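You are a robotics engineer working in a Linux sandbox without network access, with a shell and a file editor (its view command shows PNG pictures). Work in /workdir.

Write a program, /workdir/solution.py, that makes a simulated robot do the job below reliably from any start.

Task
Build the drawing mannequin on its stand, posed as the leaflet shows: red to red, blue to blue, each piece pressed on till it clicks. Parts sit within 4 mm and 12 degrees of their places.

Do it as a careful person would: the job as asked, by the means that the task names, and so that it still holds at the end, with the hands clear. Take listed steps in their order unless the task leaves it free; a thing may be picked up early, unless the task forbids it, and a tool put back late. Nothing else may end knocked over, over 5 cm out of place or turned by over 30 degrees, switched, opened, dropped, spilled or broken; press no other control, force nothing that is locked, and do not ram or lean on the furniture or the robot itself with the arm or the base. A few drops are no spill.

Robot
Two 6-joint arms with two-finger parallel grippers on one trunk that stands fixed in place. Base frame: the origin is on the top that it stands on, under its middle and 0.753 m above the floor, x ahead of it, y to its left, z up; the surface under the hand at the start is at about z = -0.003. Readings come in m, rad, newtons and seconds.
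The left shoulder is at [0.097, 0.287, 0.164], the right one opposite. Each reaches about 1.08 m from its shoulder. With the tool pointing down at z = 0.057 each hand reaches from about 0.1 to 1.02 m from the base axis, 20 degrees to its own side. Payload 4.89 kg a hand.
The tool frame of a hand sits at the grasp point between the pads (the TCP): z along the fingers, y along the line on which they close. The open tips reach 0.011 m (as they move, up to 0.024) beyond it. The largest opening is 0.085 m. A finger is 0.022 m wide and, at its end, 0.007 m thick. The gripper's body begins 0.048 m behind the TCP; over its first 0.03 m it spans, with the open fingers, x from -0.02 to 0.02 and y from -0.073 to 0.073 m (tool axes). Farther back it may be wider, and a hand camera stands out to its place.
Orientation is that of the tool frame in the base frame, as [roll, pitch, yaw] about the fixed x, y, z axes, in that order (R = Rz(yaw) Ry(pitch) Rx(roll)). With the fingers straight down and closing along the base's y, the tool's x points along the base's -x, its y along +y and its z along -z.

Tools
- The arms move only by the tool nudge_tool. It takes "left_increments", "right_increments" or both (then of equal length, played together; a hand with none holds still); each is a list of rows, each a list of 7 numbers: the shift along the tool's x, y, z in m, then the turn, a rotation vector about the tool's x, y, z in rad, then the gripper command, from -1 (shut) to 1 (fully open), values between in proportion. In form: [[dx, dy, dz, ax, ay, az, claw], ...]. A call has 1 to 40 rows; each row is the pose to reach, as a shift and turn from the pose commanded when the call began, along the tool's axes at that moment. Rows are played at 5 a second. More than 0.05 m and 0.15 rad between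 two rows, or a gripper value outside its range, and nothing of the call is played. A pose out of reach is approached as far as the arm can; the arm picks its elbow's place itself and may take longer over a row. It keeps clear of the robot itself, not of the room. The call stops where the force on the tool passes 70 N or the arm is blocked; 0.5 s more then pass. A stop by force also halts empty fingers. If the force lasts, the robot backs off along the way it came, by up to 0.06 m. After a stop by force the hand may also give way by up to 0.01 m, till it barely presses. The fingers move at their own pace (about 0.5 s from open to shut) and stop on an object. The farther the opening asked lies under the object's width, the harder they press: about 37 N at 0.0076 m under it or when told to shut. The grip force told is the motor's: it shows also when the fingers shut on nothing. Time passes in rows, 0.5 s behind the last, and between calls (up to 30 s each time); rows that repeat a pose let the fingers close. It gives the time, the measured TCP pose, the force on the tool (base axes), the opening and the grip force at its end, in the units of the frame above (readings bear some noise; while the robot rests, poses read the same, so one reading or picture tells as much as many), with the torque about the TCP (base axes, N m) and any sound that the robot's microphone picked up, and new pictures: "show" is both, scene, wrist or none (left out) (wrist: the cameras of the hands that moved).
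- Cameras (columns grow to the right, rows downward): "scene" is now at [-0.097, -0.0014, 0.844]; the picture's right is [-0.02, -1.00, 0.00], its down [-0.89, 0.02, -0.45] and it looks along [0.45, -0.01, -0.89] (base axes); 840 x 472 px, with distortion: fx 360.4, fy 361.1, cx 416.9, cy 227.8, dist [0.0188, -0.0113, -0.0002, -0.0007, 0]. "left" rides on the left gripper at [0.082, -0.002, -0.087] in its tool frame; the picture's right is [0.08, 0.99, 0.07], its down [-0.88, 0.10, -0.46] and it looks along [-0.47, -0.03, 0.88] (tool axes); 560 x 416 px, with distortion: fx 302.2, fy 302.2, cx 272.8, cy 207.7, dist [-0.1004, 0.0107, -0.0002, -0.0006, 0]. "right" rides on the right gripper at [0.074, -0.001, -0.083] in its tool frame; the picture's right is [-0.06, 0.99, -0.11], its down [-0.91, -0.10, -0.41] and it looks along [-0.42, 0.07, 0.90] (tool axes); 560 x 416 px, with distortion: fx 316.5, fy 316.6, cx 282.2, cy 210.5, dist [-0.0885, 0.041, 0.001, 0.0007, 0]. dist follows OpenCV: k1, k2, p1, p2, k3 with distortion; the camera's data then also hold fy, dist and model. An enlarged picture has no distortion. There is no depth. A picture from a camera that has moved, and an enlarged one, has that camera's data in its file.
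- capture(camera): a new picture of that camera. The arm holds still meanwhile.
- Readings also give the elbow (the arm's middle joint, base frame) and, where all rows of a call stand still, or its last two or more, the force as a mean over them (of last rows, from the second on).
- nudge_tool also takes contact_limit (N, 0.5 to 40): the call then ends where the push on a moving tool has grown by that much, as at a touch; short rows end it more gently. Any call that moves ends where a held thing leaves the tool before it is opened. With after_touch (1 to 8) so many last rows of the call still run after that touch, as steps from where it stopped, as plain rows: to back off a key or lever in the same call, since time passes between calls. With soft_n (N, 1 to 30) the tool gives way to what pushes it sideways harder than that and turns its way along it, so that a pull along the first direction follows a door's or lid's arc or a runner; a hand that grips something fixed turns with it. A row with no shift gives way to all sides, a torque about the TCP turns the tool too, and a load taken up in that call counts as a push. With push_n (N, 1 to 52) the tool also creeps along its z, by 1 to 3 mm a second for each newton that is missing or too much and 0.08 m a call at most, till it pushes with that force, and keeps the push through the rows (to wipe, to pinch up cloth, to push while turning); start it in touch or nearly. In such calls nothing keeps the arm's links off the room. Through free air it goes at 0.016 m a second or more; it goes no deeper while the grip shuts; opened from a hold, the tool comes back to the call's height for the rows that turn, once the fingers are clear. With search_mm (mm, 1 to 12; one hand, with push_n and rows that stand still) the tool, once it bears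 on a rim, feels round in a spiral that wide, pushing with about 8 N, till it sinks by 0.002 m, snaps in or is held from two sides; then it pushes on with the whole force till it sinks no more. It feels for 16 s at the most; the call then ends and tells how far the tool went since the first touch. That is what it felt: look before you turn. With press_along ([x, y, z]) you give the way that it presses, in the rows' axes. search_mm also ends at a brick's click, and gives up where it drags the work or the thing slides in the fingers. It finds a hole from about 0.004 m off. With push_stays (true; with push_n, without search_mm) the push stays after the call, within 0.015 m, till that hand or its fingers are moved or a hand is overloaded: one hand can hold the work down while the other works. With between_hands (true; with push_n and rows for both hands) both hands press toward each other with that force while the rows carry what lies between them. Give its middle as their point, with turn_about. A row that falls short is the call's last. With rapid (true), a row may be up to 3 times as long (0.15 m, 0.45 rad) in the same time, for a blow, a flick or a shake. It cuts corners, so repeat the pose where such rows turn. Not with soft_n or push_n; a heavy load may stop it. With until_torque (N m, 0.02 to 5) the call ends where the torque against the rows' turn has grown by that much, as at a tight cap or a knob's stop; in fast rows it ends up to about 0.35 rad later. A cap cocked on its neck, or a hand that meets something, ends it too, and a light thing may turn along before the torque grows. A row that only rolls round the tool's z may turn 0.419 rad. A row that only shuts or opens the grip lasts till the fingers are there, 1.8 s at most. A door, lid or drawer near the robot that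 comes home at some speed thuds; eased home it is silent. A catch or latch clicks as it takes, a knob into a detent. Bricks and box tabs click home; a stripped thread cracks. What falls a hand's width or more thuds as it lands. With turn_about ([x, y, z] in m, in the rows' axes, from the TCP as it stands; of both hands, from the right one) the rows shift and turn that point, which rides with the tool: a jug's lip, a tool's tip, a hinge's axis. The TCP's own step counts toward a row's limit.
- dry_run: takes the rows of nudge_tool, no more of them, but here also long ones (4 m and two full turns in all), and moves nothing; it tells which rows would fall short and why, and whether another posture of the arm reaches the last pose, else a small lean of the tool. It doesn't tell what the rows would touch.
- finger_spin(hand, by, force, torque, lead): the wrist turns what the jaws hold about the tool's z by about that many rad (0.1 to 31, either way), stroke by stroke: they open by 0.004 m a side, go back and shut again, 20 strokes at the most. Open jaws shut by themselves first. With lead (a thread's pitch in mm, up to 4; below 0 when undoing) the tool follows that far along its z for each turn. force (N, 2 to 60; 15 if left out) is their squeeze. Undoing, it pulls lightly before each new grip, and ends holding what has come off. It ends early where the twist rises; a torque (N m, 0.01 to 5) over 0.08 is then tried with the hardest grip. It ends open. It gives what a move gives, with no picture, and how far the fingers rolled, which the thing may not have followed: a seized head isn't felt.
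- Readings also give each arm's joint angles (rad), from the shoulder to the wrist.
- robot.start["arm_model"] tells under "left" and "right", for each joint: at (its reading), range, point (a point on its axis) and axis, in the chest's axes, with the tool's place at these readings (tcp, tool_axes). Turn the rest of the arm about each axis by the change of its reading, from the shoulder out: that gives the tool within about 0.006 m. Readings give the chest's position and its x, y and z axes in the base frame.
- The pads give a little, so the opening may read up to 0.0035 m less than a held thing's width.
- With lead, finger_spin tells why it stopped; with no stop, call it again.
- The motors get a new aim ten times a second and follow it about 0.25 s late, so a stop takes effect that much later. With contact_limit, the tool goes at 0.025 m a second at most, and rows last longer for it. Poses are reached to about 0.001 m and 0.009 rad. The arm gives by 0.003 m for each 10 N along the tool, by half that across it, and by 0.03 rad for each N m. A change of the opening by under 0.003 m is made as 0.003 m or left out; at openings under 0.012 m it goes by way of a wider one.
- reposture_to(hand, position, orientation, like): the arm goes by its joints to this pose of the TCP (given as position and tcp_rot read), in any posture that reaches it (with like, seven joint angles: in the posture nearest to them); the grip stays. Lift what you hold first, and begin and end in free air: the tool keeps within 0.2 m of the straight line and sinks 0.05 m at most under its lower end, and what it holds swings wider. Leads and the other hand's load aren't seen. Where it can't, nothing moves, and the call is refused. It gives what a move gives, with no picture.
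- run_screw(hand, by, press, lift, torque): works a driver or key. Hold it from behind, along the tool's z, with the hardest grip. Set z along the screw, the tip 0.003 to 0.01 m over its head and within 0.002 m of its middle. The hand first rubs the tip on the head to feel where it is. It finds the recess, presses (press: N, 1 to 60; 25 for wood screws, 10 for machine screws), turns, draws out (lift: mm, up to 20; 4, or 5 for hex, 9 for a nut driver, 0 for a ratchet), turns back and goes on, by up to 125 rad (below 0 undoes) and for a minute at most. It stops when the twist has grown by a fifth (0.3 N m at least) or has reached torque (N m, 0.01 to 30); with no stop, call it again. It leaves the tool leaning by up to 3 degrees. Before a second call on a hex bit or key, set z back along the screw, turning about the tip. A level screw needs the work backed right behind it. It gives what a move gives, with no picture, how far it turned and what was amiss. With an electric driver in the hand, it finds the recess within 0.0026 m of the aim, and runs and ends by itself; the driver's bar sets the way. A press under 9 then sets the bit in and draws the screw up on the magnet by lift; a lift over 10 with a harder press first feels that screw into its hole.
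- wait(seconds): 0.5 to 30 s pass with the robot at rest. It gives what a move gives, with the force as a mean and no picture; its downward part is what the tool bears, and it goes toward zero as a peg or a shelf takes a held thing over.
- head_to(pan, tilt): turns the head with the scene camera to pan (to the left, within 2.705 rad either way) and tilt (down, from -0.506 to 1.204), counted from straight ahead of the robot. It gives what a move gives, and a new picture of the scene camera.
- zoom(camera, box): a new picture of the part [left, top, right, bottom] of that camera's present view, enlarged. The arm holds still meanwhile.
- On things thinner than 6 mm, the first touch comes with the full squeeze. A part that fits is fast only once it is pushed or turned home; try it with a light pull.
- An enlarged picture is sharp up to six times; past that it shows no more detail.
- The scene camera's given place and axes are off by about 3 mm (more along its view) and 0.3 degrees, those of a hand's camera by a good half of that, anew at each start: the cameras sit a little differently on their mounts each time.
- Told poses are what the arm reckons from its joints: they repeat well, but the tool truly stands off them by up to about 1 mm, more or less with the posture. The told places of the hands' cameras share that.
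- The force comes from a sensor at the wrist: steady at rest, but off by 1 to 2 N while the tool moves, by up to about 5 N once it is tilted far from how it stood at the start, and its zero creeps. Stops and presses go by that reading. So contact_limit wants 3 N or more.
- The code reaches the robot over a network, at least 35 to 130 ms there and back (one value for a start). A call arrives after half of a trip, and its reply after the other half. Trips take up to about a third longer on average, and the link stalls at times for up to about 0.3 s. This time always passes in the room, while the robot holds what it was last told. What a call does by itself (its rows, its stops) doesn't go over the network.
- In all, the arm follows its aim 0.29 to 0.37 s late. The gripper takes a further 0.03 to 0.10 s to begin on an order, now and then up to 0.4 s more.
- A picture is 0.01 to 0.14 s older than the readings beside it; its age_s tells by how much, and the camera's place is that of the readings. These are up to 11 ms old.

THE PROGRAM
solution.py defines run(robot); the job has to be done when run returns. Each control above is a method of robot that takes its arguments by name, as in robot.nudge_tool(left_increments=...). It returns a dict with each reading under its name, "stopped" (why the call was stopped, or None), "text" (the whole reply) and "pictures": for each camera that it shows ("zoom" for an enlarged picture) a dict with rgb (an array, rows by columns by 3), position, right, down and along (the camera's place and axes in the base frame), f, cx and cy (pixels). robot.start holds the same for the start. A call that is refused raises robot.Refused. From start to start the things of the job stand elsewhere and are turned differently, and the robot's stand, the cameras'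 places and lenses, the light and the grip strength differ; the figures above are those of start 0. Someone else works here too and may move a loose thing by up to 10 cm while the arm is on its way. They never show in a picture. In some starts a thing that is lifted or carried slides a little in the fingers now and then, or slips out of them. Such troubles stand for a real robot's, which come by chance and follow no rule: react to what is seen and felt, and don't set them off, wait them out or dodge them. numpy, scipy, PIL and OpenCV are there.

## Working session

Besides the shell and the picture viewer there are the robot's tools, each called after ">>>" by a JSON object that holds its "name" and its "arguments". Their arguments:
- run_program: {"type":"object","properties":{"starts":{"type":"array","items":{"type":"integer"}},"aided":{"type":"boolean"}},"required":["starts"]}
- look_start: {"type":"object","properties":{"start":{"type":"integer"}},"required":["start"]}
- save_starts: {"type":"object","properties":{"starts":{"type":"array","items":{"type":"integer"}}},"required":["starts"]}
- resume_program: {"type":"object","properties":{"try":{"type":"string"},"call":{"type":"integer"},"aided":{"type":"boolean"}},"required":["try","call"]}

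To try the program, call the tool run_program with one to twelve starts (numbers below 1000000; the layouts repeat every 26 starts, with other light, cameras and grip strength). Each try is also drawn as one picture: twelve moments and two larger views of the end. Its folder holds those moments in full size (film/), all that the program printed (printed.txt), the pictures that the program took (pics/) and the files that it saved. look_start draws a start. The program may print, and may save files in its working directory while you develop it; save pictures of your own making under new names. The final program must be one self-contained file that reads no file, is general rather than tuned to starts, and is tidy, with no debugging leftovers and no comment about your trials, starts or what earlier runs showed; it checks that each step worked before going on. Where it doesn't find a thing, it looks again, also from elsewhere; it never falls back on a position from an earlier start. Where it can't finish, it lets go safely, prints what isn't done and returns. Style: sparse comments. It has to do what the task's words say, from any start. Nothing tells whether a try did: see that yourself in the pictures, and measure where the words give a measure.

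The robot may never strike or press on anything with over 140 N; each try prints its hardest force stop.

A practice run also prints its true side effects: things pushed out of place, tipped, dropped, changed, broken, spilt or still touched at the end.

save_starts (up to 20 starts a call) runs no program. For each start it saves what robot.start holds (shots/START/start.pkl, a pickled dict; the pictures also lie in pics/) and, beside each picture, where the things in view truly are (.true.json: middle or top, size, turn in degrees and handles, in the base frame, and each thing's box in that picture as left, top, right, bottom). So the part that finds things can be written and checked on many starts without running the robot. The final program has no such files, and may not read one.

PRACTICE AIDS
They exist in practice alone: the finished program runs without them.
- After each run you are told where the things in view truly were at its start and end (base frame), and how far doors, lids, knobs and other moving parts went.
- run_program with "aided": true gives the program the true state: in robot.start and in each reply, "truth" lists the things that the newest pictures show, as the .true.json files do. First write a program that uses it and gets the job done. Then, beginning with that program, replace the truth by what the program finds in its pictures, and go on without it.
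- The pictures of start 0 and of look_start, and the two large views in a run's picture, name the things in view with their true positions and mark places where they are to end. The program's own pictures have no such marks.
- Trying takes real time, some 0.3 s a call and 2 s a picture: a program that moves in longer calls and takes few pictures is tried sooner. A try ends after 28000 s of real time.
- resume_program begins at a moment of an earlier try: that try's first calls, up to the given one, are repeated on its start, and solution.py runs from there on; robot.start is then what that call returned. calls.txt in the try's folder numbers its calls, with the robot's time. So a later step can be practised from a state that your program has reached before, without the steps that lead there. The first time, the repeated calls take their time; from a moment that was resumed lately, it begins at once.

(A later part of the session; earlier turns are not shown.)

```bash
cd /workdir && cat src/70_job.py
```

```text
# ---------------------------------------------------------------- the job

HOVER = 0.013
GRIPPED_PUSH, HARDEST_PUSH = 13.0, 50.0
FIGURE_STIFFNESS = 9.0  # N m a radian


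class Job:
    def __init__(self, robot):
        self.room = Room()
        self.rig = Rig(robot, self.room)
        self.scout, self.planner = Scout(self.rig, self.room), Planner(self.rig, self.room)
        self.holder = self.hold = None
        self.tries = collections.Counter()

    # ---- holding

    def note_hold(self, part, hand, hold):
        """Notes which hand holds the part, if any, and the part's pose in that tool's frame."""
        if hand != self.holder:
            self.tries.clear()
        self.holder, self.hold = hand, hold
        self.rig.load = {name: np.zeros((0, 4)) for name in HANDS}
        if hand:
            part.pose, part.sure, part.perched = None, 0.0, False
            self.rig.load[hand] = np.c_[apply(hold, part.shape.balls[:, :3]), part.shape.balls[:, 3]]

    def held_pose(self):
        return self.rig.pose(self.holder) @ self.hold

    def held_guess(self, part, swing=0.0, slide=(0, 0, 0)):
        tool = self.rig.pose(self.holder)
        pads = apply(tool, (tip_reach(self.rig.opening(self.holder)) - 5 * MM) * Z)
        pose = turned(tool @ shifted(self.hold, slide), turn(swing * tool[:3, 1]), pads)
        guess = Guess(part.shape, pose, 3 * MM, 0.3, 0.3)
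        closing = np.outer(tool[:3, 1], tool[:3, 1])
        guess.belief += block_diag(closing / (1 * MM) ** 2, (np.eye(3) - closing) / 0.04 ** 2)
        return guess

    def check_hold(self, part, both=False):
        """Sees how the part sits in the fingers. Gives its pose as the last camera sees it, if it is made out."""
        rig, hand, best = self.rig, self.holder, (0, None, None)
        if rig.opening(hand) < 4 * MM:
            raise Trouble(f'the {part.name} is not in the hand')
        centre = apply(self.held_pose(), part.shape.centre)
        views = [rig.zoom(name, centre, part.shape.radius + 0.012) for name in (hand, OTHER[hand])[:1 + both]]
        changes = lattice(np.arange(-6, 7) / 4, (0, -6 * MM, 6 * MM), [0], (0, -6 * MM, 6 * MM))
        for k, (swing, *slide) in enumerate(changes[np.argsort(norm(changes * [1, 120, 0, 120]))]):
            guess = self.held_guess(part, swing, slide)
            shifts = fit([guess], views, 2.5 * MM, np.array([0.01, 0.7])[:len(views)] * MM)
            count = sum(len(edges.points) for edges in guess.edges)
            if count > 45 and guess.support > max(best[0] + 0.05, 0.65 if k else 0.5):
                best = guess.support, guess.pose, shifts[-1]
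            if best[0] > 0.75 - 0.01 * k or (k == 0 and count <= 45 and not both) or k > 40:
                break
        if best[0]:
            self.note_hold(part, hand, inverse(rig.pose(hand)) @ best[1])
            return shifted(best[1], best[2])
        if both:
            raise Trouble(f'the {part.name} cannot be made out in the fingers')

    def move(self, hand, goal, speed=0.1):
        stopped = self.rig.reach(hand, goal, speed)
        if stopped:
            raise Trouble(f'the {hand} arm {stopped}')

    def close_in(self, hand, tool):
        """Brings the open fingers round a part, and back if they meet something on the way."""
        rig, start = self.rig, self.rig.pose(hand)
        if rig.reach(hand, tool, 0.025, contact_limit=6):
            if apart(rig.pose(hand), tool)[0] > 2.5 * MM:
                rig.reach(hand, start)
                raise Trouble(f'the {hand} fingers met something')
            touch = rig.pose(hand)
            rig.reach(hand, backed(touch, 5 * MM))
            rig.reach(hand, backed(touch, 1.2 * MM))

    def grasp(self, part, hand, pose, tool, width):
        """Shuts a hand on a part that has this pose, with the tool's pose given in the part's frame."""
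        rig = self.rig
        self.close_in(hand, pose @ tool)
        hold = inverse(rig.pose(hand)) @ pose
        for opening in (width - 4 * MM, 0):
            rig.grip(hand, opening)
            if abs(rig.opening(hand) - width) > 3 * MM:
                self.let_go(hand, width)
                raise Trouble(f'the {hand} fingers missed the {part.name}')
        self.note_hold(part, hand, shifted(hold, -(hold @ tool)[1, 3] * Y))

    def withdraw(self, hand, way=None):
        tool = self.rig.pose(hand)
        self.move(hand, self.rig.first_free(hand, tool, -tool[:3, 2] if way is None else way, 0.04, True), 0.08)

    def let_go(self, hand, width=0.0):
        self.rig.grip(hand, max(self.rig.opening(hand), width) + RELEASE)
        self.withdraw(hand)

    # ---- picking up and putting down

    def pick(self, part):
        if part.sure < 0.7:
            self.scout.search([part])
        if part.sure == 0:
            raise Trouble(f'the {part.name} is not to be found')
        plan = next(self.planner.plans(part, part.pose), None)
        self.take(part, self.scout.measure(part, plan.hand if plan else nearer_hand(part.centre)))
        self.withdraw(self.holder, Z)

    def take(self, part, views):
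        """Grips a part that has just been measured in these views."""
        rig = self.rig
        for plan in itertools.islice(self.planner.plans(part, part.pose), 10):
            rig.grip(plan.hand, plan.opening)
            with contextlib.suppress(NoWay):
                rig.travel(plan.hand, rig.first_free(plan.hand, plan.tool, -plan.tool[:3, 2], 0.04), [plan.tool])
                break
        else:
            raise Trouble(f'the {part.name} cannot be gripped where it is')
        skew = inverse(part.pose) @ plan.pose
        rear = apply(inverse(plan.tool) @ part.pose, part.shape.points)[:, 2].min()
        self.move(plan.hand, backed(plan.tool, tip_reach(plan.opening) - rear + 0.01))
        self.scout.refine(part, views + [rig.zoom(plan.hand, part.centre, part.shape.radius + 0.01)])
        part.grasped.append(plan.number)
        self.grasp(part, plan.hand, part.pose @ skew, inverse(plan.pose) @ plan.tool, plan.width)

    def put_down(self, part):
        """Lays the part on a free spot of the board."""
        rig, hand = self.rig, self.holder
        for pose in self.planner.layings(part, hand, self.hold, *self.scout.free_spots(part.shape.radius)):
            tool = pose @ inverse(self.hold)
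            with contextlib.suppress(NoWay):
                rig.travel(hand, rig.first_free(hand, tool, Z, 0.04), [tool])
                break
        else:
            raise NoWay(f'there is no spot for the {part.name}')
        rig.reach(hand, shifted(tool, -3 * MM * Z), 0.012, contact_limit=4)
        part.pose, part.sure = self.held_pose(), 0.75
        self.note_hold(part, None, None)
        self.let_go(hand)

    # ---- from hand to hand

    def hand_over(self, part, tool, width):
        """Passes the part to the other hand, which takes it with the given grasp."""
        rig, giver, taker = self.rig, self.holder, OTHER[self.holder]
        relative = self.hold @ tool
        rig.grip(taker, width + 0.008)
        for meeting in itertools.islice(self.planner.meetings(giver, relative, width), 0, 24, 4):
            with contextlib.suppress(NoWay):
                rig.travel(giver, meeting)
                goal = meeting @ relative
                rig.travel(taker, rig.first_free(taker, goal, -goal[:3, 2], 0.04, True), alone=True)
                break
        else:
            raise NoWay('the hands cannot meet')
        rear = apply(inverse(tool), part.shape.points)[:, 2].min()
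        for near in (False, True):
            pose = self.check_hold(part, both=True)
            if differ(pose @ tool, goal):
                return self.withdraw(taker)
            if not near:
                self.move(taker, backed(pose @ tool, tip_reach(width) - rear + 0.01))
        self.grasp(part, taker, pose, tool, width)
        self.let_go(giver)

    # ---- setting on

    def sight(self, part, views):
        """Measures the held part and the pegs under it in views, the first from the holding hand.
        Gives the part's place as they show it."""
        room, hand = self.room, self.holder
        slack = np.r_[0.01 * MM, np.full(len(views) - 1, 0.7 * MM)]
        self.scout.follow_figure(views, slack, [(part.shape.lumps, self.held_pose())])
        bases = [base for base, _ in part.bases]
        held, below = self.held_guess(part), [Guess(base.shape, base.pose, 0.7 * MM, 0.01, 0.03) for base in bases]
        fit([held, *below], views, 1.2 * MM, slack, room.bodies(bases[0].centre, 0.1, bases))
        if min(guess.support for guess in (held, *below)) < 0.45:
            raise Trouble(f'the {part.name} and its peg are not seen as expected')
        self.note_hold(part, hand, inverse(self.rig.pose(hand)) @ held.pose)
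        pegs = [apply(guess.pose, guess.shape.pegs[peg]) for guess, (_, peg) in zip(below, part.bases)]
        return frame(np.mean(pegs, 0), room.place(part)[:3, :3])

    def push(self, hand, free, limit, lowest):
        """Presses straight down by steps till a click is heard, the force has grown from its free reading by
        the limit or the TCP is that low, and lets up again."""
        rig = self.rig
        start = rig.pose(hand)
        bias = rig.aim[hand] @ inverse(start)
        give = start[:3, :3] @ np.diag([0.17, 0.17, 0.33]) @ start[:3, :3].T * MM
        for _ in range(20):
            force = rig.force(hand) - free
            aslant = norm(force[:2]) > 8 + 0.2 * force[2]
            if rig.clicks > 0 or force[2] > limit or aslant or rig.pose(hand)[2, 3] < lowest:
                break
            rig.line(hand, shifted(rig.aim[hand], give @ (force * [0.4, 0.4, 0] - 6.5 * Z)), 0.01)
        rig.line(hand, bias @ rig.pose(hand), 0.02)

    def feel_for_peg(self, pose):
        """Lowers the held part at the pose, and if need be round it. Gives the free force reading once the
        socket has gone over the peg."""
        rig, hand = self.rig, self.holder
        # Far from the figure's axis a peg gives way, downward and outward.
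        outward = (pose - self.room.stand.pose)[:3, 3] * [1, 1, 0]
        sag = outward @ outward / FIGURE_STIFFNESS
        home = shifted(pose @ inverse(self.hold), sag * unit(outward))

        def height():
            return rig.pose(hand)[2, 3] - home[2, 3] + sag * (rig.force(hand) - free)[2]

        for aside in [0 * Z] + [0.9 * MM * heading(azimuth_of(outward) + 2 * by) for by in circle(5)]:
            self.move(hand, shifted(home, aside + 0.01 * Z), 0.03)
            free = rig.force(hand)
            rig.reach(hand, shifted(home, aside + 2.5 * sag * Z), 0.01, contact_limit=5)
            if height() > 3 * MM:
                self.push(hand, free, 3, home[2, 3] + 3 * MM)
            if rig.clicks > 0 or height() < 3.5 * MM:
                return free
            self.move(hand, shifted(rig.pose(hand), (2 * MM + 5 * sag) * Z), 0.03)

    def seat(self, part, pose):
        """Lines the held part up over its peg, sets it on, presses as hard as the grip allows and lets go."""
        rig, room, hand, observer = self.rig, self.room, self.holder, OTHER[self.holder]
        spin, tool = inverse(room.place(part)) @ pose, pose @ inverse(self.hold)
        poses = [shifted(tool, HOVER * Z), tool, shifted(tool, 0.06 * Z), backed(tool, 0.06)]
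        base = part.bases[0][0]

        def watch(earlier):
            things = [(part.shape, shifted(pose, HOVER * Z)), (base.shape, base.pose)]
            self.scout.watch(observer, things, pose[:3, 3] + HOVER * Z, joint_angles(hand, poses)[0], earlier)

        def view(name):
            return rig.zoom(name, (apply(self.held_pose(), part.shape.centre) + pose[:3, 3]) / 2, 0.055)

        rig.travel(hand, rig.first_free(hand, tool, Z, 0.035), poses)
        rig.grip(observer, FULL_OPENING)
        watch([])
        self.check_hold(part, both=True)
        place = self.sight(part, [view(hand), view(observer)]) @ spin
        if differ(place @ inverse(self.hold), tool):
            return
        for _ in range(2):
            self.move(hand, shifted(place @ inverse(self.hold), (HOVER + 6 * MM) * Z), 0.06)
            views = [view(hand), view(observer)]
            with contextlib.suppress(NoWay):
                watch(views[1:])
            place = self.sight(part, views + [view(observer)]) @ spin
            free = self.feel_for_peg(place)
            if free is not None:
                break
        else:
            self.withdraw(hand, Z)
            raise Trouble(f'the {part.name} does not go onto its peg')
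        if part.kind != 'forearm':
            self.push(hand, free, GRIPPED_PUSH, (place @ inverse(self.hold))[2, 3] - 1 * MM)
        self.note_hold(part, None, None)
        part.pose, part.perched = room.place(part), True
        self.let_go(hand)

    # ---- pressing home

    def approach(self, part, choose, opening):
        """Takes the hand that suits best to the outset of a move onto the tool pose that is chosen for it."""
        rig = self.rig
        options = [(*choose(part, hand), hand) for hand in HANDS]
        for cost, tool, hand in sorted(options, key=lambda item: item[0] + 4 * norm(rig.pose(item[2])[:3, 3] - part.centre)):
            if np.isfinite(cost):
                with contextlib.suppress(NoWay):
                    rig.grip(hand, min(opening, rig.asked[hand]))
                    rig.travel(hand, rig.first_free(hand, tool, -tool[:3, 2], 0.04), [tool])
                    rig.grip(hand, opening)
                    return hand, tool
        raise NoWay(f'no hand gets at the {part.name}')

    def press(self, part):
        """Presses a part down its peg with the shut finger tips."""
        hand, tool = self.approach(part, self.planner.pressing, 0.0)
        self.move(hand, shifted(tool, 8 * MM * Z))
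        free = self.rig.force(hand)
        self.rig.reach(hand, tool, 0.01, contact_limit=5)
        self.push(hand, free, HARDEST_PUSH, tool[2, 3] - 7 * MM)
        self.withdraw(hand)

    def squeeze(self, part):
        """Squeezes a forearm and its elbow together, which puts no load on the figure."""
        hand, tool = self.approach(part, self.planner.squeezing, FULL_OPENING)
        self.close_in(hand, tool)
        for opening in (0.075, 0.066, 0):
            if self.rig.clicks <= 0:
                self.rig.grip(hand, opening * self.room.scale)
        self.let_go(hand, FULL_OPENING)

    def fasten(self, part):
        """Takes a part that was left on its peg a step nearer to being fast."""
        rig, room = self.rig, self.room
        self.tries['fasten'] += 1
        views = self.scout.inspect(part)
        askew = views and room.twist(part) * norm(part.shape.points[:, :2]).max() > (1.6 + 0.5 * len(part.grasped)) * MM
        if rig.clicks > 0:
            room.fix(part)
        elif not views:
            part.pose, part.sure, part.perched = None, 0.0, False
            raise Trouble(f'the {part.name} is not on its peg')
        elif askew or self.tries['fasten'] > 2:
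            pose = part.pose
            self.take(part, views)
            hand, start = self.holder, rig.pose(self.holder)
            if rig.reach(hand, shifted(start, 8 * MM * Z), 0.004, contact_limit=4.5) and rig.opening(hand) > 4 * MM:
                self.move(hand, start, 0.01)
                self.note_hold(part, None, None)
                part.pose, part.perched, rig.clicks = pose, True, int(not askew)
                return self.let_go(hand)
            self.withdraw(hand, Z)
        elif part.kind == 'forearm':
            self.squeeze(part)
        else:
            self.press(part)

    # ---- the whole

    def bring(self, part):
        """Takes the held part a step nearer to its place, by the cheapest means that has not failed too often."""
        hand, planner, tries = self.holder, self.planner, self.tries
        self.check_hold(part)
        cost, pose = planner.seating_as_held(part, hand, self.hold)
        options = [(cost - 0.7, self.seat, [pose]), (MOVE_COST + 1.5, self.put_down, [])]
        takers = planner.takers(part, OTHER[hand])
        if takers:
            costs = planner.handovers(part, inverse(self.hold), self.rig.opening(hand), takers)
            costs += tries[self.hand_over] * self.rig.random.random(len(costs))
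            widths = planner.grasps(part).widths[takers[1]]
            options += [(costs[k], self.hand_over, [takers[0][k], widths[k]]) for k in np.argsort(costs)[:8]]
        for cost, means, details in sorted(options, key=lambda option: option[0] + 1.2 * max(tries[option[1]] - 1, 0)):
            if np.isfinite(cost):
                tries[means] += 1
                with contextlib.suppress(NoWay):
                    return means(part, *details)
                tries[means] -= 1
        raise Trouble(f'the {part.name} can be taken nowhere')

    def recover(self, part):
        """Takes stock after a step has failed, and frees the hands."""
        rig, room = self.rig, self.room
        rig.settle()
        if self.holder:
            near = norm((self.held_pose() - room.place(part))[:3, 3]) < 0.02
            if rig.opening(self.holder) < 4 * MM or (near and rig.clicks > 0):
                hand = self.holder
                self.note_hold(part, None, None)
                if near:
                    part.pose, part.perched = room.place(part), True
                    self.let_go(hand)
        for hand in sorted(HANDS, key=lambda name: name == self.holder):
            if rig.clearance(hand, rig.joints(hand))[0] < 0:
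                self.withdraw(hand, Z if hand == self.holder else None)

    def fit_on(self, part):
        self.rig.clicks = 0
        for _ in range(30):
            try:
                if not self.room.stand.sure:
                    self.scout.find_figure()
                (self.bring if self.holder else self.fasten if part.perched else self.pick)(part)
            except Trouble as trouble:
                print(f'Trying again: {trouble}.')
                with contextlib.suppress(Trouble):
                    self.recover(part)
            if part.built:
                return
        if self.holder:
            self.put_down(part)
        raise Trouble(f'the {part.name} could not be fitted')

    def build(self):
        self.scout.set_up()
        try:
            for part in self.room.parts:
                if not part.built:
                    self.fit_on(part)
            return self.scout.faults()
        finally:
            self.scout.clear_view(self.room.stand.centre)


def run(robot):
    job = Job(robot)
    try:
        faults = job.build()
    except Trouble as trouble:
        faults = [str(trouble), 'still to be pressed on: ' + ', '.join(part.name for part in job.room.parts if not part.built)]
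    print(f'Not done: {"; ".join(faults)}.' if faults else 'The mannequin is built; every piece clicked and sits in its place.')
```

```bash
cd /workdir && cat src/40_rig.py
```

```text
# ---------------------------------------------------------------- moving and looking

class Rig:
    """The robot: its readings, its cameras and moves that keep clear of the room."""

    MARGIN = 0.015
    WEIGHTS = np.array([1.0, 1.0, 0.8, 0.6, 0.6, 0.4])

    def __init__(self, robot, room):
        self.robot, self.room, self.state = robot, room, robot.start
        self.clicks = 0
        self.random = np.random.default_rng(0)
        self.aim = {hand: self.pose(hand) for hand in HANDS}
        self.asked = {hand: min(self.opening(hand), FULL_OPENING) for hand in HANDS}
        self.load = {hand: np.zeros((0, 4)) for hand in HANDS}
        self.lenses = {name: View(picture) for name, picture in robot.start['pictures'].items()}
        for name in {'scene', *HANDS} - set(self.lenses):
            self.lenses[name] = View(robot.capture(camera=name)['pictures'][name])
        self.mount = {hand: inverse(self.pose(hand)) @ self.lenses[hand].told for hand in HANDS}
        self.correction = {name: np.eye(4) for name in self.lenses}
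        self.stretch = {name: 1.0 for name in self.lenses}
        self.cast = {name: lens.cast for name, lens in self.lenses.items()}

    def pose(self, hand):
        axes = Rotation.from_euler('xyz', self.state[hand + '_tcp_rot']).as_matrix()
        return frame(self.state[hand + '_position'], axes)

    def joints(self, hand):
        return np.delete(self.state[hand + '_joint angles'], 2)

    def opening(self, hand):
        return self.state[hand + '_opening']

    def force(self, hand):
        return np.array(self.state[hand + '_force'], float)

    # ---- calls

    def call(self, control, **arguments):
        """Uses one of the robot's controls, noting the readings and the joints that were heard."""
        try:
            reply = getattr(self.robot, control)(**arguments)
        except self.robot.Refused as refusal:
            raise Trouble(f'the robot refused: {refusal}') from None
        for sounds in re.findall('heard:.*', reply['text']):
            self.clicks += bool(re.search('snap|click', sounds)) - bool(re.search(r'\bpop', sounds))
        if 'left_position' in reply:
            self.state = reply
        return reply

    def settle(self):
        self.call('wait', seconds=1.0)

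    def play(self, hand, poses, opening=None, **options):
        """Plays tool poses as the rows of one call and tells why it stopped, if it did."""
        if opening is not None:
            self.asked[hand] = min(opening, FULL_OPENING)
        steps = inverse(self.aim[hand]) @ np.array(poses)
        claw = max(2 * self.asked[hand] / FULL_OPENING - 1, -1)
        rows = np.c_[steps[:, :3, 3], turn_of(steps[:, :3, :3]), np.full(len(steps), claw)]
        reply = self.call('nudge_tool', **{hand + '_increments': rows.tolist()}, **options)
        self.aim[hand] = self.pose(hand) if reply['stopped'] or 'out of reach' in reply['text'] else poses[-1]
        return reply['stopped']

    def line(self, hand, goal, speed=0.1, **options):
        """Moves the commanded pose straight to the goal."""
        distance, swing = apart(self.aim[hand], goal)
        count = min(int(max(5 * distance / speed, swing / 0.12)) + 1, 40)
        return self.play(hand, [between(self.aim[hand], goal, (k + 1) / count) for k in range(count)], **options)

    def reach(self, hand, goal, speed=0.1, **options):
        """Moves the measured pose straight to the goal."""
        return self.line(hand, self.aim[hand] @ inverse(self.pose(hand)) @ goal, speed, **options)

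    def grip(self, hand, opening):
        for _ in range(2):
            if not self.play(hand, [self.aim[hand]] * 2, opening):
                break

    # ---- clearance

    def balls(self, hand, q=None, opening=None):
        in_tool = np.r_[hand_balls(self.opening(hand)), self.load[hand]] if opening is None else hand_balls(opening)
        return arm_balls(hand, self.joints(hand) if q is None else q, in_tool)

    def clearance(self, hand, q, other=True, opening=None):
        """The least gap round the arm at rows of joint angles. With an opening given, the gripper is at
        work: its gaps to the table and the parts are left to the caller."""
        centres, radii = self.balls(hand, q, opening)
        outer = slice(UPPER_BALLS.stop - 4, None)
        low = outer if opening is None else slice(outer.start, HAND_BALLS.start + 2)
        gaps = [self.room.side_gaps(centres[:, outer], radii[outer]), self.room.low_gaps(centres[:, low], radii[low])]
        for a, b in ((UPPER_BALLS, WRIST_BALLS), (LOWER_BALLS, HAND_BALLS)):
            gaps.append(ball_gaps(centres[:, a], radii[a], centres[:, b], radii[b]))
        if other:
            gaps.append(ball_gaps(centres, radii, *self.balls(OTHER[hand])) - 0.005)
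        return np.min(gaps, 0)

    def steps(self, a, b):
        return np.linspace(a, b, int(norm((b - a) * self.WEIGHTS) / 0.025) + 2)

    def route(self, hand, goal, other=True, tries=250):
        """Joint angles of the corners of a free way to the goal, or None."""
        ends = np.array([self.joints(hand), goal])
        at_ends, leeway = self.clearance(hand, ends, other), joint_angles(hand, tool_poses(hand, ends))[1].min()
        if at_ends[1] < -0.004:
            return None

        def free_part(a, b):
            q = self.steps(a, b)
            wanted = (at_ends - 0.002 + 0.03 * norm((q[:, None] - ends) * self.WEIGHTS)).min(1)
            solved, room = joint_angles(hand, tool_poses(hand, q))
            blocked = self.clearance(hand, q, other) < np.minimum(wanted, self.MARGIN)
            blocked |= (room < min(leeway, 0) - 0.05) | (np.abs(solved - q)[:, 0] > 0.01)
            return (q[max(blocked.argmax() - 2, 0)], False) if blocked.any() else (b, True)

        def grow(tree, target):
            way = min(tree, key=lambda known: norm((known[-1] - target) * self.WEIGHTS))
            end, whole = free_part(way[-1], target)
            tree.append(way + [end])
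            return whole

        trees = [[[ends[0]]], [[ends[1]]]]
        if grow(trees[0], goal):
            return list(ends)
        for k in range(tries):
            target = ends[k % 2] + self.random.normal(0, 0.2 + 0.6 * k / tries, 6) / self.WEIGHTS
            grow(trees[k % 2], np.clip(target - [0, 0.1, 0.2, 0.3, 0, 0], JOINT_LOW, JOINT_HIGH))
            if grow(trees[1 - k % 2], trees[k % 2][-1][-1]):
                way = trees[0][-1] + trees[1][-1][-2::-1]
                break
        else:
            return None
        for _ in range(25):
            i, j = sorted(self.random.choice(len(way) - 1, 2, replace=False))
            a, b = (way[k] + self.random.random() * (way[k + 1] - way[k]) for k in (i, j))
            if free_part(a, b)[1]:
                way = way[:i + 1] + [a, b] + way[j + 1:]
        return way

    def dense(self, way):
        return np.concatenate([self.steps(a, b) for a, b in zip(way, way[1:])])

    def follow(self, hand, way):
        q = self.dense(way)
        poses = tool_poses(hand, q)
        moves = np.array([apart(a, b) for a, b in zip(poses, poses[1:])])
        effort = np.maximum((moves / [0.042, 0.125]).max(1), np.abs(np.diff(q, axis=0)).max(1) / 0.16)
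        effort = np.r_[0, np.cumsum(effort + 1e-9)]
        count = int(effort[-1]) + 3
        pace = np.minimum(np.minimum(np.arange(count) + 1, count - np.arange(count)), 3)
        at = np.cumsum(pace) / pace.sum() * effort[-1]
        rows = list(tool_poses(hand, np.stack([np.interp(at, effort, column) for column in q.T], 1)))
        self.aim[hand] = self.pose(hand)
        while rows:
            count = next((k for k, row in enumerate(rows[:40]) if apart(self.aim[hand], row)[1] > 2.6), 40)
            stopped = self.play(hand, rows[:count])
            if stopped:
                raise Trouble(f'the {hand} arm {stopped}')
            rows = rows[count:]
        distance, swing = apart(self.pose(hand), poses[-1])
        if distance > 0.012 or swing > 0.06:
            self.aim[hand] = self.pose(hand)
            raise Trouble(f'the {hand} arm fell short')

    def rests(self, hand):
        """Free postures for an idle arm, the nearest first."""
        q = np.array([(swing, lean, bend, lean + bend - pitch, np.pi / 2, np.clip(self.joints(hand)[5], -2.3, 2.3))
                      for swing in np.arange(-1.5, 2.0, 0.25) for pitch in (0, -0.9)
                      for lean, bend in ((0.15, 1.4), (-0.1, 1.65), (-0.3, 1.75), (-0.1, 1.2), (0, 0.7), (-0.2, 0.7))])
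        q = q[self.clearance(hand, q, other=False) > self.MARGIN]
        return q[np.argsort(norm((q - self.joints(hand)) * self.WEIGHTS))]

    def rests_clear_of(self, hand, centres, radii, gap):
        rests = self.rests(hand)
        own, own_radii = self.balls(hand, rests)
        for row in centres:
            keep = ball_gaps(own, own_radii, row, radii) > gap
            rests, own = rests[keep], own[keep]
        return rests

    def make_way(self, hand, q):
        """Takes the other arm away from where this one will be at the given joint angles."""
        idle = OTHER[hand]
        centres, radii = self.balls(hand, q)
        for gap in (0.05, 0.03, 0.012):
            if ball_gaps(centres, radii, *self.balls(idle)).min() > min(gap, 0.03):
                return True
            for rest in self.rests_clear_of(idle, centres[::-1], radii, gap)[:3]:
                way = self.route(idle, rest, tries=100)
                if way:
                    self.follow(idle, way)
                    return True
        return False

    def travel(self, hand, goal, then=(), alone=False):
        """Takes the tool to a pose by a free way. Unless it has to go alone, the other arm makes room,
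        also for the poses that follow."""
        q, room = joint_angles(hand, [goal, *then])
        if room.min() < 0:
            raise NoWay('a pose is out of reach')
        if self.clearance(hand, q[0], other=alone)[0] < -0.004:
            raise NoWay('a pose is not free')
        near = ball_gaps(*self.balls(hand, q), *self.balls(OTHER[hand])).min() < 0.025
        way = self.route(hand, q[0]) if alone else None if near else self.route(hand, q[0], tries=40)
        if way is None and not alone:
            way = self.route(hand, q[0], other=False)
            if way and not self.make_way(hand, np.r_[self.dense(way)[::3], q]):
                self.make_way(hand, q)
            way = way and self.route(hand, q[0])
        if way is None:
            raise NoWay(f'no free way for the {hand} arm')
        self.follow(hand, way)

    def first_free(self, hand, tool, way, least, other=False):
        """The first pose along a straight way from the tool's at which the arm can set out freely."""
        poses = [shifted(tool, way * distance) for distance in least + 0.01 * np.arange(12)]
        q, room = joint_angles(hand, poses)
        gaps = np.where(np.minimum.accumulate(room) > 0, self.clearance(hand, q, other), -1)
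        return poses[np.minimum(gaps, self.MARGIN).argmax()]

    # ---- cameras

    def camera(self, name, tool=None):
        if name == 'scene':
            return self.lenses[name].told @ self.correction[name]
        return (self.pose(name) if tool is None else tool) @ self.mount[name] @ self.correction[name]

    def faces(self, hand, point):
        lens, camera = self.lenses[hand], self.camera(hand)
        return norm(point - camera[:3, 3]) < 0.35 and lens.shows(lens.project(point, camera), 30)

    def hand_body(self, hand, tool=None):
        return hand_lumps(round(self.opening(hand), 3)), self.pose(hand) if tool is None else tool

    def view_of(self, name, picture):
        view = View(picture, self.correction[name], self.stretch[name], self.cast[name])
        view.hands = [self.hand_body(hand) for hand in HANDS]
        for hand in HANDS:
            centres, radii = self.balls(hand)
            view.arms = np.r_[view.arms, np.c_[centres[0], radii][:HAND_BALLS.start + 9 * (hand != name)]]
        return view

    def turn_head(self, pan, tilt):
        picture = self.call('head_to', pan=float(pan), tilt=float(tilt))['pictures']['scene']
        self.lenses['scene'] = View(picture)
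        return self.view_of('scene', picture)

    def capture(self, name):
        return self.view_of(name, self.call('capture', camera=name)['pictures'][name])

    def zoom(self, name, point, radius):
        """An enlarged picture of a ball round the point."""
        lens, camera = self.lenses[name], self.camera(name)
        ring = point + radius * np.r_[camera[:3, :2].T, -camera[:3, :2].T]
        pixels = lens.project(ring, camera)
        size = lens.size * np.clip((np.ptp(pixels, axis=0) / lens.size).max(), 1 / 6, 0.95)
        corner = np.clip(pixels.mean(0) - size / 2, 0, lens.size - size)
        box = [int(v) for v in (*corner, *(corner + size))]
        return self.view_of(name, self.call('zoom', camera=name, box=box)['pictures']['zoom'])

    def looking(self, hand, point, distance, azimuth, elevation, roll=0.0):
        """The tool pose that has a point in the middle of the hand's picture, seen from that direction."""
        along = -heading(azimuth, elevation)
        right = heading(azimuth - np.pi / 2)
        axes = np.c_[right, np.cross(along, right), along] @ turn(roll * Z) @ turn(-0.1 * X)
        return frame(point - distance * along, axes) @ inverse(self.mount[hand])

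    def viewpoints(self, hand, point, distances, elevations, other_q=None):
        """Free tool poses from which the hand's camera sees a point, with their eyes and how far they are
        to go. The other arm counts only at the joint angles given for it."""
        tools = np.array([self.looking(hand, point, *values) for values in
                          lattice(distances, circle(24), np.radians(elevations), (0, -0.9, 0.9, np.pi))])
        q, room = joint_angles(hand, tools)
        tools, q = tools[room > 0.05], q[room > 0.05]
        gaps = self.clearance(hand, q, other=False)
        (own, own_radii), (other, radii) = self.balls(hand, q), self.balls(OTHER[hand], other_q)
        for row in () if other_q is None else other:
            gaps = np.minimum(gaps, ball_gaps(own, own_radii, row, radii) - 0.01)
        eyes = (tools @ self.mount[hand])[:, :3, 3]
        keep = (gaps > self.MARGIN) & ~self.room.leaflet.crossed(point, eyes, 0)
        keep &= ~in_the_way(point, eyes, FIXED_BALLS[:, :3], FIXED_BALLS[:, 3])
        for centres, count in ((own, HAND_BALLS.start), (other[:1], 8 if other_q is None else HAND_BALLS.start)):
            keep &= ~in_the_way(point, eyes, centres[:, :count], radii[:count])
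        return tools[keep], eyes[keep], norm((q[keep] - self.joints(hand)) * self.WEIGHTS)
```

```bash
cd /workdir && cat src/60_scout.py
```

```text
# ---------------------------------------------------------------- looking round

def adjust(shots, pose):
    """From (hand number, view, matches) of the stand: how far they disagree, its pose, by what factor it is
    larger than its shape, and how each hand's camera sits and magnifies, against what is told of it."""
    def small(values):
        return frame(values[:3], turn(values[3:6]))

    def unpack(values):
        values = values * spreads
        return pose @ small(values), 1 + values[6], values[7:27].reshape(2, 10), values[27:].reshape(-1, 3)

    def misses(values):
        stand, size, cameras, shifts = unpack(values)
        rows = [values]
        for (k, view, (points, pixels, normals)), shift in zip(shots, shifts):
            seen = view.project(apply(stand, points * size) + cameras[k, 7:] + shift, view.told @ small(cameras[k]))
            seen = view.centre + (seen - view.centre) * (1 + cameras[k, 6]) / view.stretch
            rows.append(np.arcsinh(((seen - pixels) * normals).sum(1)))
        return np.concatenate(rows)

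    camera = [2.5 * MM] * 3 + [0.006] * 3 + [0.007] + [0.6 * MM] * 3
    spreads = np.array([0.02] * 3 + [0.002, 0.002, 0.1, 0.04] + 2 * camera + [0.25 * MM] * 3 * len(shots))
    values = least_squares(misses, 0 * spreads, max_nfev=60).x
    stand, size, cameras, _ = unpack(values)
    return np.abs(values).max(), stand, size, [(small(camera), 1 + camera[6]) for camera in cameras]


class Scout:
    """Looks for the things of the job and measures where they are."""

    def __init__(self, rig, room):
        self.rig, self.room = rig, room

    def look_from(self, hand, tools, costs, alone=False):
        for k in np.argsort(costs)[:6]:
            try:
                return self.rig.travel(hand, tools[k], alone=alone)
            except NoWay:
                continue
        raise NoWay(f'the {hand} camera gets no view')

    def look_anew(self, hand, point, distances, elevations, earlier):
        """Takes a hand's camera to where it sees a point otherwise than the earlier views did."""
        tools, eyes, costs = self.rig.viewpoints(hand, point, distances, elevations)
        sameness = np.zeros(len(tools))
        for view in earlier:
            sameness = np.maximum(sameness, ramp(norm(unit(eyes - point) - unit(view.eye - point)), 0.85, 0))
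        self.look_from(hand, tools, costs + 5 * sameness + 9 * ramp(tools[:, 2, 3] - self.room.table, 0.08, 0.06))

    # ---- at the outset

    def find_stand(self):
        rig, room, stand = self.rig, self.room, self.room.stand
        for _ in range(4):
            view = rig.turn_head(-0.1, 1.1)
            pose = find_pads(view)
            if pose is not None:
                stand.pose = pose
                find_furniture(view, room)
                rig.cast['scene'] = colour_cast(view, room)
                close = rig.zoom('scene', stand.centre, 0.09)
                stand.pose = refind(stand.shape, stand.pose, close, tilt=0.003).pose
                return view, close
            for hand, aside in zip(HANDS, (0.02, -0.08)):
                rig.line(hand, shifted(rig.aim[hand], (0, aside, 0.05)))
        raise Trouble('the stand is not to be seen')

    def calibrate(self):
        """Measures the stand, the kit's size and the hands' cameras from views all round."""
        rig, room, stand, views = self.rig, self.room, self.room.stand, {hand: [] for hand in HANDS}
        for hand in HANDS:
            for k, distance in enumerate((0.26, 0.19, 0.32, 0.19, 0.3, 0.2, 0.22)):
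                aim = stand.centre + 0.7 * (distance - 0.18) * heading(2.4 * k) * (k > 0)
                self.look_anew(hand, aim, [distance], (35, 50, 70), views[hand])
                view = rig.zoom(hand, stand.centre, 0.075)
                rig.cast[hand] = view.cast = colour_cast(view, room) if k == 0 else view.cast
                views[hand].append(view)
        for slack in (0.012, 0.002):
            shots = []
            for k, hand in enumerate(HANDS):
                for view in views[hand]:
                    view.correct(rig.correction[hand], rig.stretch[hand])
                    guess = refind(stand.shape, stand.pose, view, shift=slack, tilt=0.01)
                    if guess.support > 0.5:
                        shots.append((k, view, guess.edges[0].matches()))
            if min(np.bincount([shot[0] for shot in shots] + [0, 1])) < 4:
                raise Trouble('the stand cannot be measured')
            strain, pose, size, cameras = adjust(shots, stand.pose)
            stand.pose, stand.sure = upright(pose), 1.0
            room.resize(room.scale * size)
            for hand, camera in zip(HANDS, cameras):
                rig.correction[hand], rig.stretch[hand] = camera
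        if strain > 6:
            raise Trouble('the views of the stand disagree')

    def set_up(self):
        rig, room, stand = self.rig, self.room, self.room.stand
        for left in range(3, -1, -1):
            try:
                wide, close = self.find_stand()
                self.calibrate()
                seen = refind(stand.shape, stand.pose, close, tilt=0.003)
                if seen.support < 0.5:
                    raise Trouble('the stand has been moved')
                break
            except Trouble as trouble:
                if not left or room.walls is None:
                    raise
                print(f'Trying again: {trouble}.')
                self.clear_view(stand.centre)
        rig.correction['scene'] = frame((stand.centre - seen.centre) @ close.pose[:3, :3])
        wide.correct(rig.correction['scene'], 1.0)
        find_furniture(wide, room)
        self.search(room.parts[1:], thorough=False)

    # ---- loose parts

    def open_table(self, view):
        built = [(part.shape.lumps, part.pose) for part in self.room.parts if part.built]
        return cv2.erode(open_mask(view, [([self.room.leaflet], np.eye(4)), *built]), disc(3))

    def study(self, view):
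        """Notes where a view shows loose parts. Gives those parts and the pins beside them."""
        room, seen = self.room, []
        found, rest = sightings(view, self.open_table(view), [part for part in room.parts if not part.built], room)
        for score, part, pose in found:
            stays = part.pose is not None and norm(apply(pose, part.shape.centre) - part.centre) < 0.015
            if score > min(part.sure, 0.7 if stays else SURE):
                part.pose, part.sure = pose, score
                seen.append(part)
        pins = [place for _, place, reach, areas in blobs(view, rest, room, 2.5 * MM)
                if areas[0] > 7 and reach < 6 * MM and room.off_board(place) < -3 * MM]
        return seen, np.reshape(pins, (-1, 3))

    def sweep(self, name, done):
        """Enlarges and studies what a camera shows on the table, the unexpected first. Gives its whole view."""
        wide, studied = self.rig.capture(name), []
        spots = [place for _, place, _, areas in blobs(wide, self.open_table(wide), self.room, 6 * MM) if areas[0] > 60]
        for spot in sorted(spots, key=lambda spot: max([0] + [part.sure for part in self.room.near(spot, -5 * MM)])):
            if done():
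                break
            if not any(view.shows(view.project(spot), 0.04 * view.pixels_per_metre(spot)) for view in studied):
                studied.append(self.rig.zoom(name, spot, 0.08))
                self.study(studied[-1])
        return wide

    def clear_view(self, spots):
        """Rests the arms where they hide the fewest of the spots from the head."""
        rig = self.rig
        for hand in HANDS:
            rests = rig.rests(hand)
            centres, radii = rig.balls(hand, rests)
            hides = np.array([in_the_way(rig.camera('scene')[:3, 3], spots, row, radii).mean() for row in centres])
            hides += (rig.clearance(hand, rests) < rig.MARGIN) + 0.03 * np.arange(len(rests)) / len(rests)
            with contextlib.suppress(Trouble):
                self.look_from(hand, tool_poses(hand, rests), hides, alone=True)

    def search(self, parts, thorough=True):
        """Looks for parts with the head's camera and then, where that cannot see, with those of the hands."""
        rig, room = self.rig, self.room
        unseen = lattice(np.arange(-0.04, 0.7, 0.03), np.arange(-0.75, 0.65, 0.03), [room.table + 0.015])
        unseen = unseen[room.on_table(unseen) & (room.side_gaps(unseen[:, None], np.zeros(1)) > 0.01)]

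        def done():
            return all(part.sure > 0.8 for part in parts)

        for count in range(24 if thorough else 2):
            name = 'scene' if count < 3 else HANDS[count % 2]
            if name == 'scene':
                self.clear_view(unseen)
            else:
                crowd = (norm(unseen[:, None] - unseen) < 0.1).sum(1) * rig.random.uniform(0.3, 1, len(unseen))
                with contextlib.suppress(NoWay):
                    self.look_anew(name, unseen[crowd.argmax()], (0.25, 0.33), (45, 60, 80), [])
            wide = self.sweep(name, done)
            aslant = unit(wide.eye - unseen)[:, 2] < 0.5
            unseen = unseen[(margins(wide, self.open_table(wide), unseen) < 0.02) | aslant]
            if done() or not len(unseen):
                break

    def measure(self, part, hand):
        """Looks at a loose part from two sides and gives the views."""
        rig, room, views = self.rig, self.room, []
        room.pins = np.zeros((0, 3))
        missed = []
        while len(views) < 2:
            self.look_anew(hand, part.centre, (0.18, 0.24), (40, 55, 70), views + missed)
            view = rig.zoom(hand, part.centre, part.shape.radius + 0.04)
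            before = part.centre
            seen, pins = self.study(view)
            room.pins = np.r_[room.pins, pins]
            if part in seen and norm(part.centre - before) < 0.012:
                views.append(view)
                continue
            missed.append(view)
            if len(missed) == 2:
                part.sure *= part in seen
                raise Trouble(f'the {part.name} is not where it was')
        if part.shape.round and not part.colour:
            self.find_axis(part, views)
        self.refine(part, views)
        return views

    def find_axis(self, part, views):
        """Tells which way a plain, turned part points, which its outline hardly shows."""
        axes, rated = [part.pose[:3, 2], -part.pose[:3, 2]], []
        middle = apply(part.pose, part.shape.pegs[0] / 2) if len(part.shape.pegs) else part.centre
        if part.kind == 'waist':
            axes = [Z] + [heading(*angles) for angles in lattice(circle(10), (-0.7, 0, 0.6))]
        for axis in axes:
            guess = Guess(part.shape, turned(part.pose, turn_onto(part.pose[:3, 2], axis), middle))
            fit([guess], views, 3 * MM)
            rated.append((np.mean([likeness(guess, view) for view in views]) + 0.03 * (guess.pose[2, 2] > 0.99), guess.pose))
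        part.pose = max(rated, key=lambda item: item[0])[1]

    def refine(self, part, views):
        """Fits a loose part and its neighbours to views, as the last of them shows them."""
        near = [part] + [other for other in self.room.near(part.centre, 0.035, [part]) if not other.built]
        guesses = [Guess(other.shape, other.pose, 3 * MM) for other in near]
        fit(guesses, views, 1.5 * MM, np.r_[np.full(len(views) - 1, 0.4 * MM), 0.05 * MM],
            self.room.bodies(part.centre, 0.1, near))
        if guesses[0].support < 0.45 or guesses[0].edges[-1].support().mean() < 0.4:
            raise Trouble(f'the {part.name} does not lie as it did')
        for other, guess in zip(near, guesses):
            if guess.support > 0.45:
                other.pose = guess.pose

    def free_spots(self, radius):
        """Places on the board round the stand with room for a part, and how cramped each is."""
        room = self.room
        view = self.rig.zoom('scene', room.stand.centre, 0.17)
        spots = apply(room.board, lattice(np.arange(-0.3, 0.3, 0.015), np.arange(-0.11, 0.11, 0.015), [0]))
        bare = self.open_table(view) * (cv2.blur(view.tint_map.sum(-1), (3, 3)) < 0.5)
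        gaps = margins(view, bare, spots) - radius
        crowds = np.min([norm(spots - part.centre) - part.shape.radius for part in room.near(spots[0], 9)], 0)
        keep = (gaps > 0) & (crowds > radius + 0.01)
        return spots[keep], (2 * ramp(gaps, 0.02, 0) + 2 * ramp(crowds, 0.1, 0))[keep]

    # ---- the figure

    def follow_figure(self, views, slack, others=(), spread=2.5 * MM):
        """Fits the stand with all that is on it to views."""
        room = self.room
        guess = Guess(room.whole(), room.stand.pose, spread, 0.002, 0.05)
        loose = [(part.shape.lumps, part.pose) for part in room.near(room.stand.centre, 0.3) if not part.built]
        fit([guess], views, spread, slack, [*loose, *others])
        room.stand.sure = float(guess.support > 0.45)
        if not room.stand.sure:
            raise Trouble('the figure is not seen where it stood')
        room.move_figure(guess.pose)

    def views_round(self, point, radius, count, views=()):
        """Adds views of a ball from ever other sides, by hands that are empty, till there are so many."""
        rig, views = self.rig, list(views)
        hands = [hand for hand in (nearer_hand(point), OTHER[nearer_hand(point)]) if not len(rig.load[hand])]
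        for hand in (hands * count)[:count - len(views)]:
            self.look_anew(hand, point, (0.1 + 1.5 * radius, 0.16 + 1.5 * radius), (10, 25, 40), views)
            views.append(rig.zoom(hand, point, radius))
        return views

    def find_figure(self):
        """Finds the figure anew, from the head first."""
        rig, room, stand = self.rig, self.room, self.room.stand
        self.clear_view(stand.centre + lattice((-0.1, 0, 0.1), (-0.1, 0, 0.1), [0]))
        view, whole = rig.zoom('scene', stand.centre, 0.22), room.whole()
        patch = Patch(view, stand.centre, 0.26, 1.5 * MM, open_mask(view, [([room.leaflet], np.eye(4))]))
        found = [patch.match(whole, spun(stand.pose, by)) for by in circle(72)]
        room.move_figure(max(found, key=lambda item: item[0])[1])
        self.follow_figure(self.views_round(stand.centre + 0.02 * Z, 0.08, 3), 0.5 * MM, spread=6 * MM)

    def inspect(self, part):
        """Measures a part that should be on its peg. Gives the views that show it there, if any."""
        rig, room = self.rig, self.room
        views = [rig.zoom(hand, part.centre, 0.055) for hand in HANDS if rig.faces(hand, part.centre)]
        for count, spins in ((2, 1), (4, 1 if part.shape.round or len(part.bases) > 1 else 18)):
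            views = self.views_round(part.centre, 0.055, count, views)[-2:]
            with contextlib.suppress(Trouble):
                self.follow_figure(views, 0.5 * MM)
            guesses = [Guess(part.shape, spun(room.place(part), by), 1.5 * MM, 0.05, 0.2) for by in circle(spins)]
            for guess in guesses:
                fit([guess], views, 2 * MM, 0.4 * MM, room.bodies(part.centre, 0.1, [part]))
            guess = max(guesses, key=lambda guess: guess.support)
            if guess.support > 0.55:
                part.pose = guess.pose
                return views
        if not room.stand.sure:
            raise Trouble('the figure is not seen where it stood')
        return []

    def faults(self):
        """Measures the finished figure against the stand and tells what is out of place."""
        room, faults = self.room, []
        views = self.views_round(room.stand.centre + 0.125 * Z, 0.145, 4)
        self.follow_figure(views, 0.6 * MM)
        ideal = Room()
        ideal.resize(room.scale)
        ideal.stand.pose = room.stand.pose
        for part, model in zip(room.parts[1:], ideal.parts[1:]):
            model.pose = ideal.place(model)
            guess = Guess(part.shape, part.pose, 1.5 * MM, 0.03, 0.1)
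            fit([guess], views, 1.5 * MM, 0.5 * MM, room.bodies(part.centre, 0.2, [part]))
            distance, swing = norm(guess.centre - model.centre), apart(guess.pose, model.pose)[1]
            if guess.support < 0.35:
                faults.append(f'the {part.name} is not seen in its place')
            elif distance > 4 * MM or swing > np.radians(12):
                faults.append(f'the {part.name} is off by {distance / MM:.1f} mm and {np.degrees(swing):.0f} degrees')
        return faults

    def watch(self, observer, things, point, holder_q, earlier=()):
        """Takes the free hand's camera to where it adds most to earlier views of (shape, pose) things."""
        rig, holder = self.rig, OTHER[observer]
        tools, eyes, efforts = rig.viewpoints(observer, point, (0.17, 0.22, 0.3), (2, 15, 28, 42), holder_q)
        tool = tool_poses(holder, holder_q[0])[0]
        screens = self.room.bodies(point, 0.08) + [(things[0][0].lumps, things[0][1])]

        def insights(view):
            return np.array([insight(shape, pose, view, point, [body for body in screens if body[0] is not shape.lumps])
                             for shape, pose in things])

        belief = block_diag(np.eye(3) / (1.5 * MM) ** 2 + np.outer(tool[:3, 1], tool[:3, 1]) / MM ** 2, np.eye(3) / 0.04 ** 2)
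        belief = belief + sum(insights(view) for view in earlier)
        order = np.argsort(efforts + 6 * norm(eyes - point))
        order = order[np.unique(unit(eyes[order] - point).round(2), axis=0, return_index=True)[1]]
        costs = 0.1 * efforts[order] + 2 * norm(eyes[order] - point)
        for n, k in enumerate(order):
            view = rig.lenses[observer].imagined(rig.camera(observer, tools[k]), [rig.hand_body(holder, tool)])
            costs[n] += np.log(np.diag(np.linalg.inv(belief + insights(view)).sum(0)) @ [1, 1, 0.5, 1e-4, 1e-4, 0])
        self.look_from(observer, tools[order], costs, alone=True)
```

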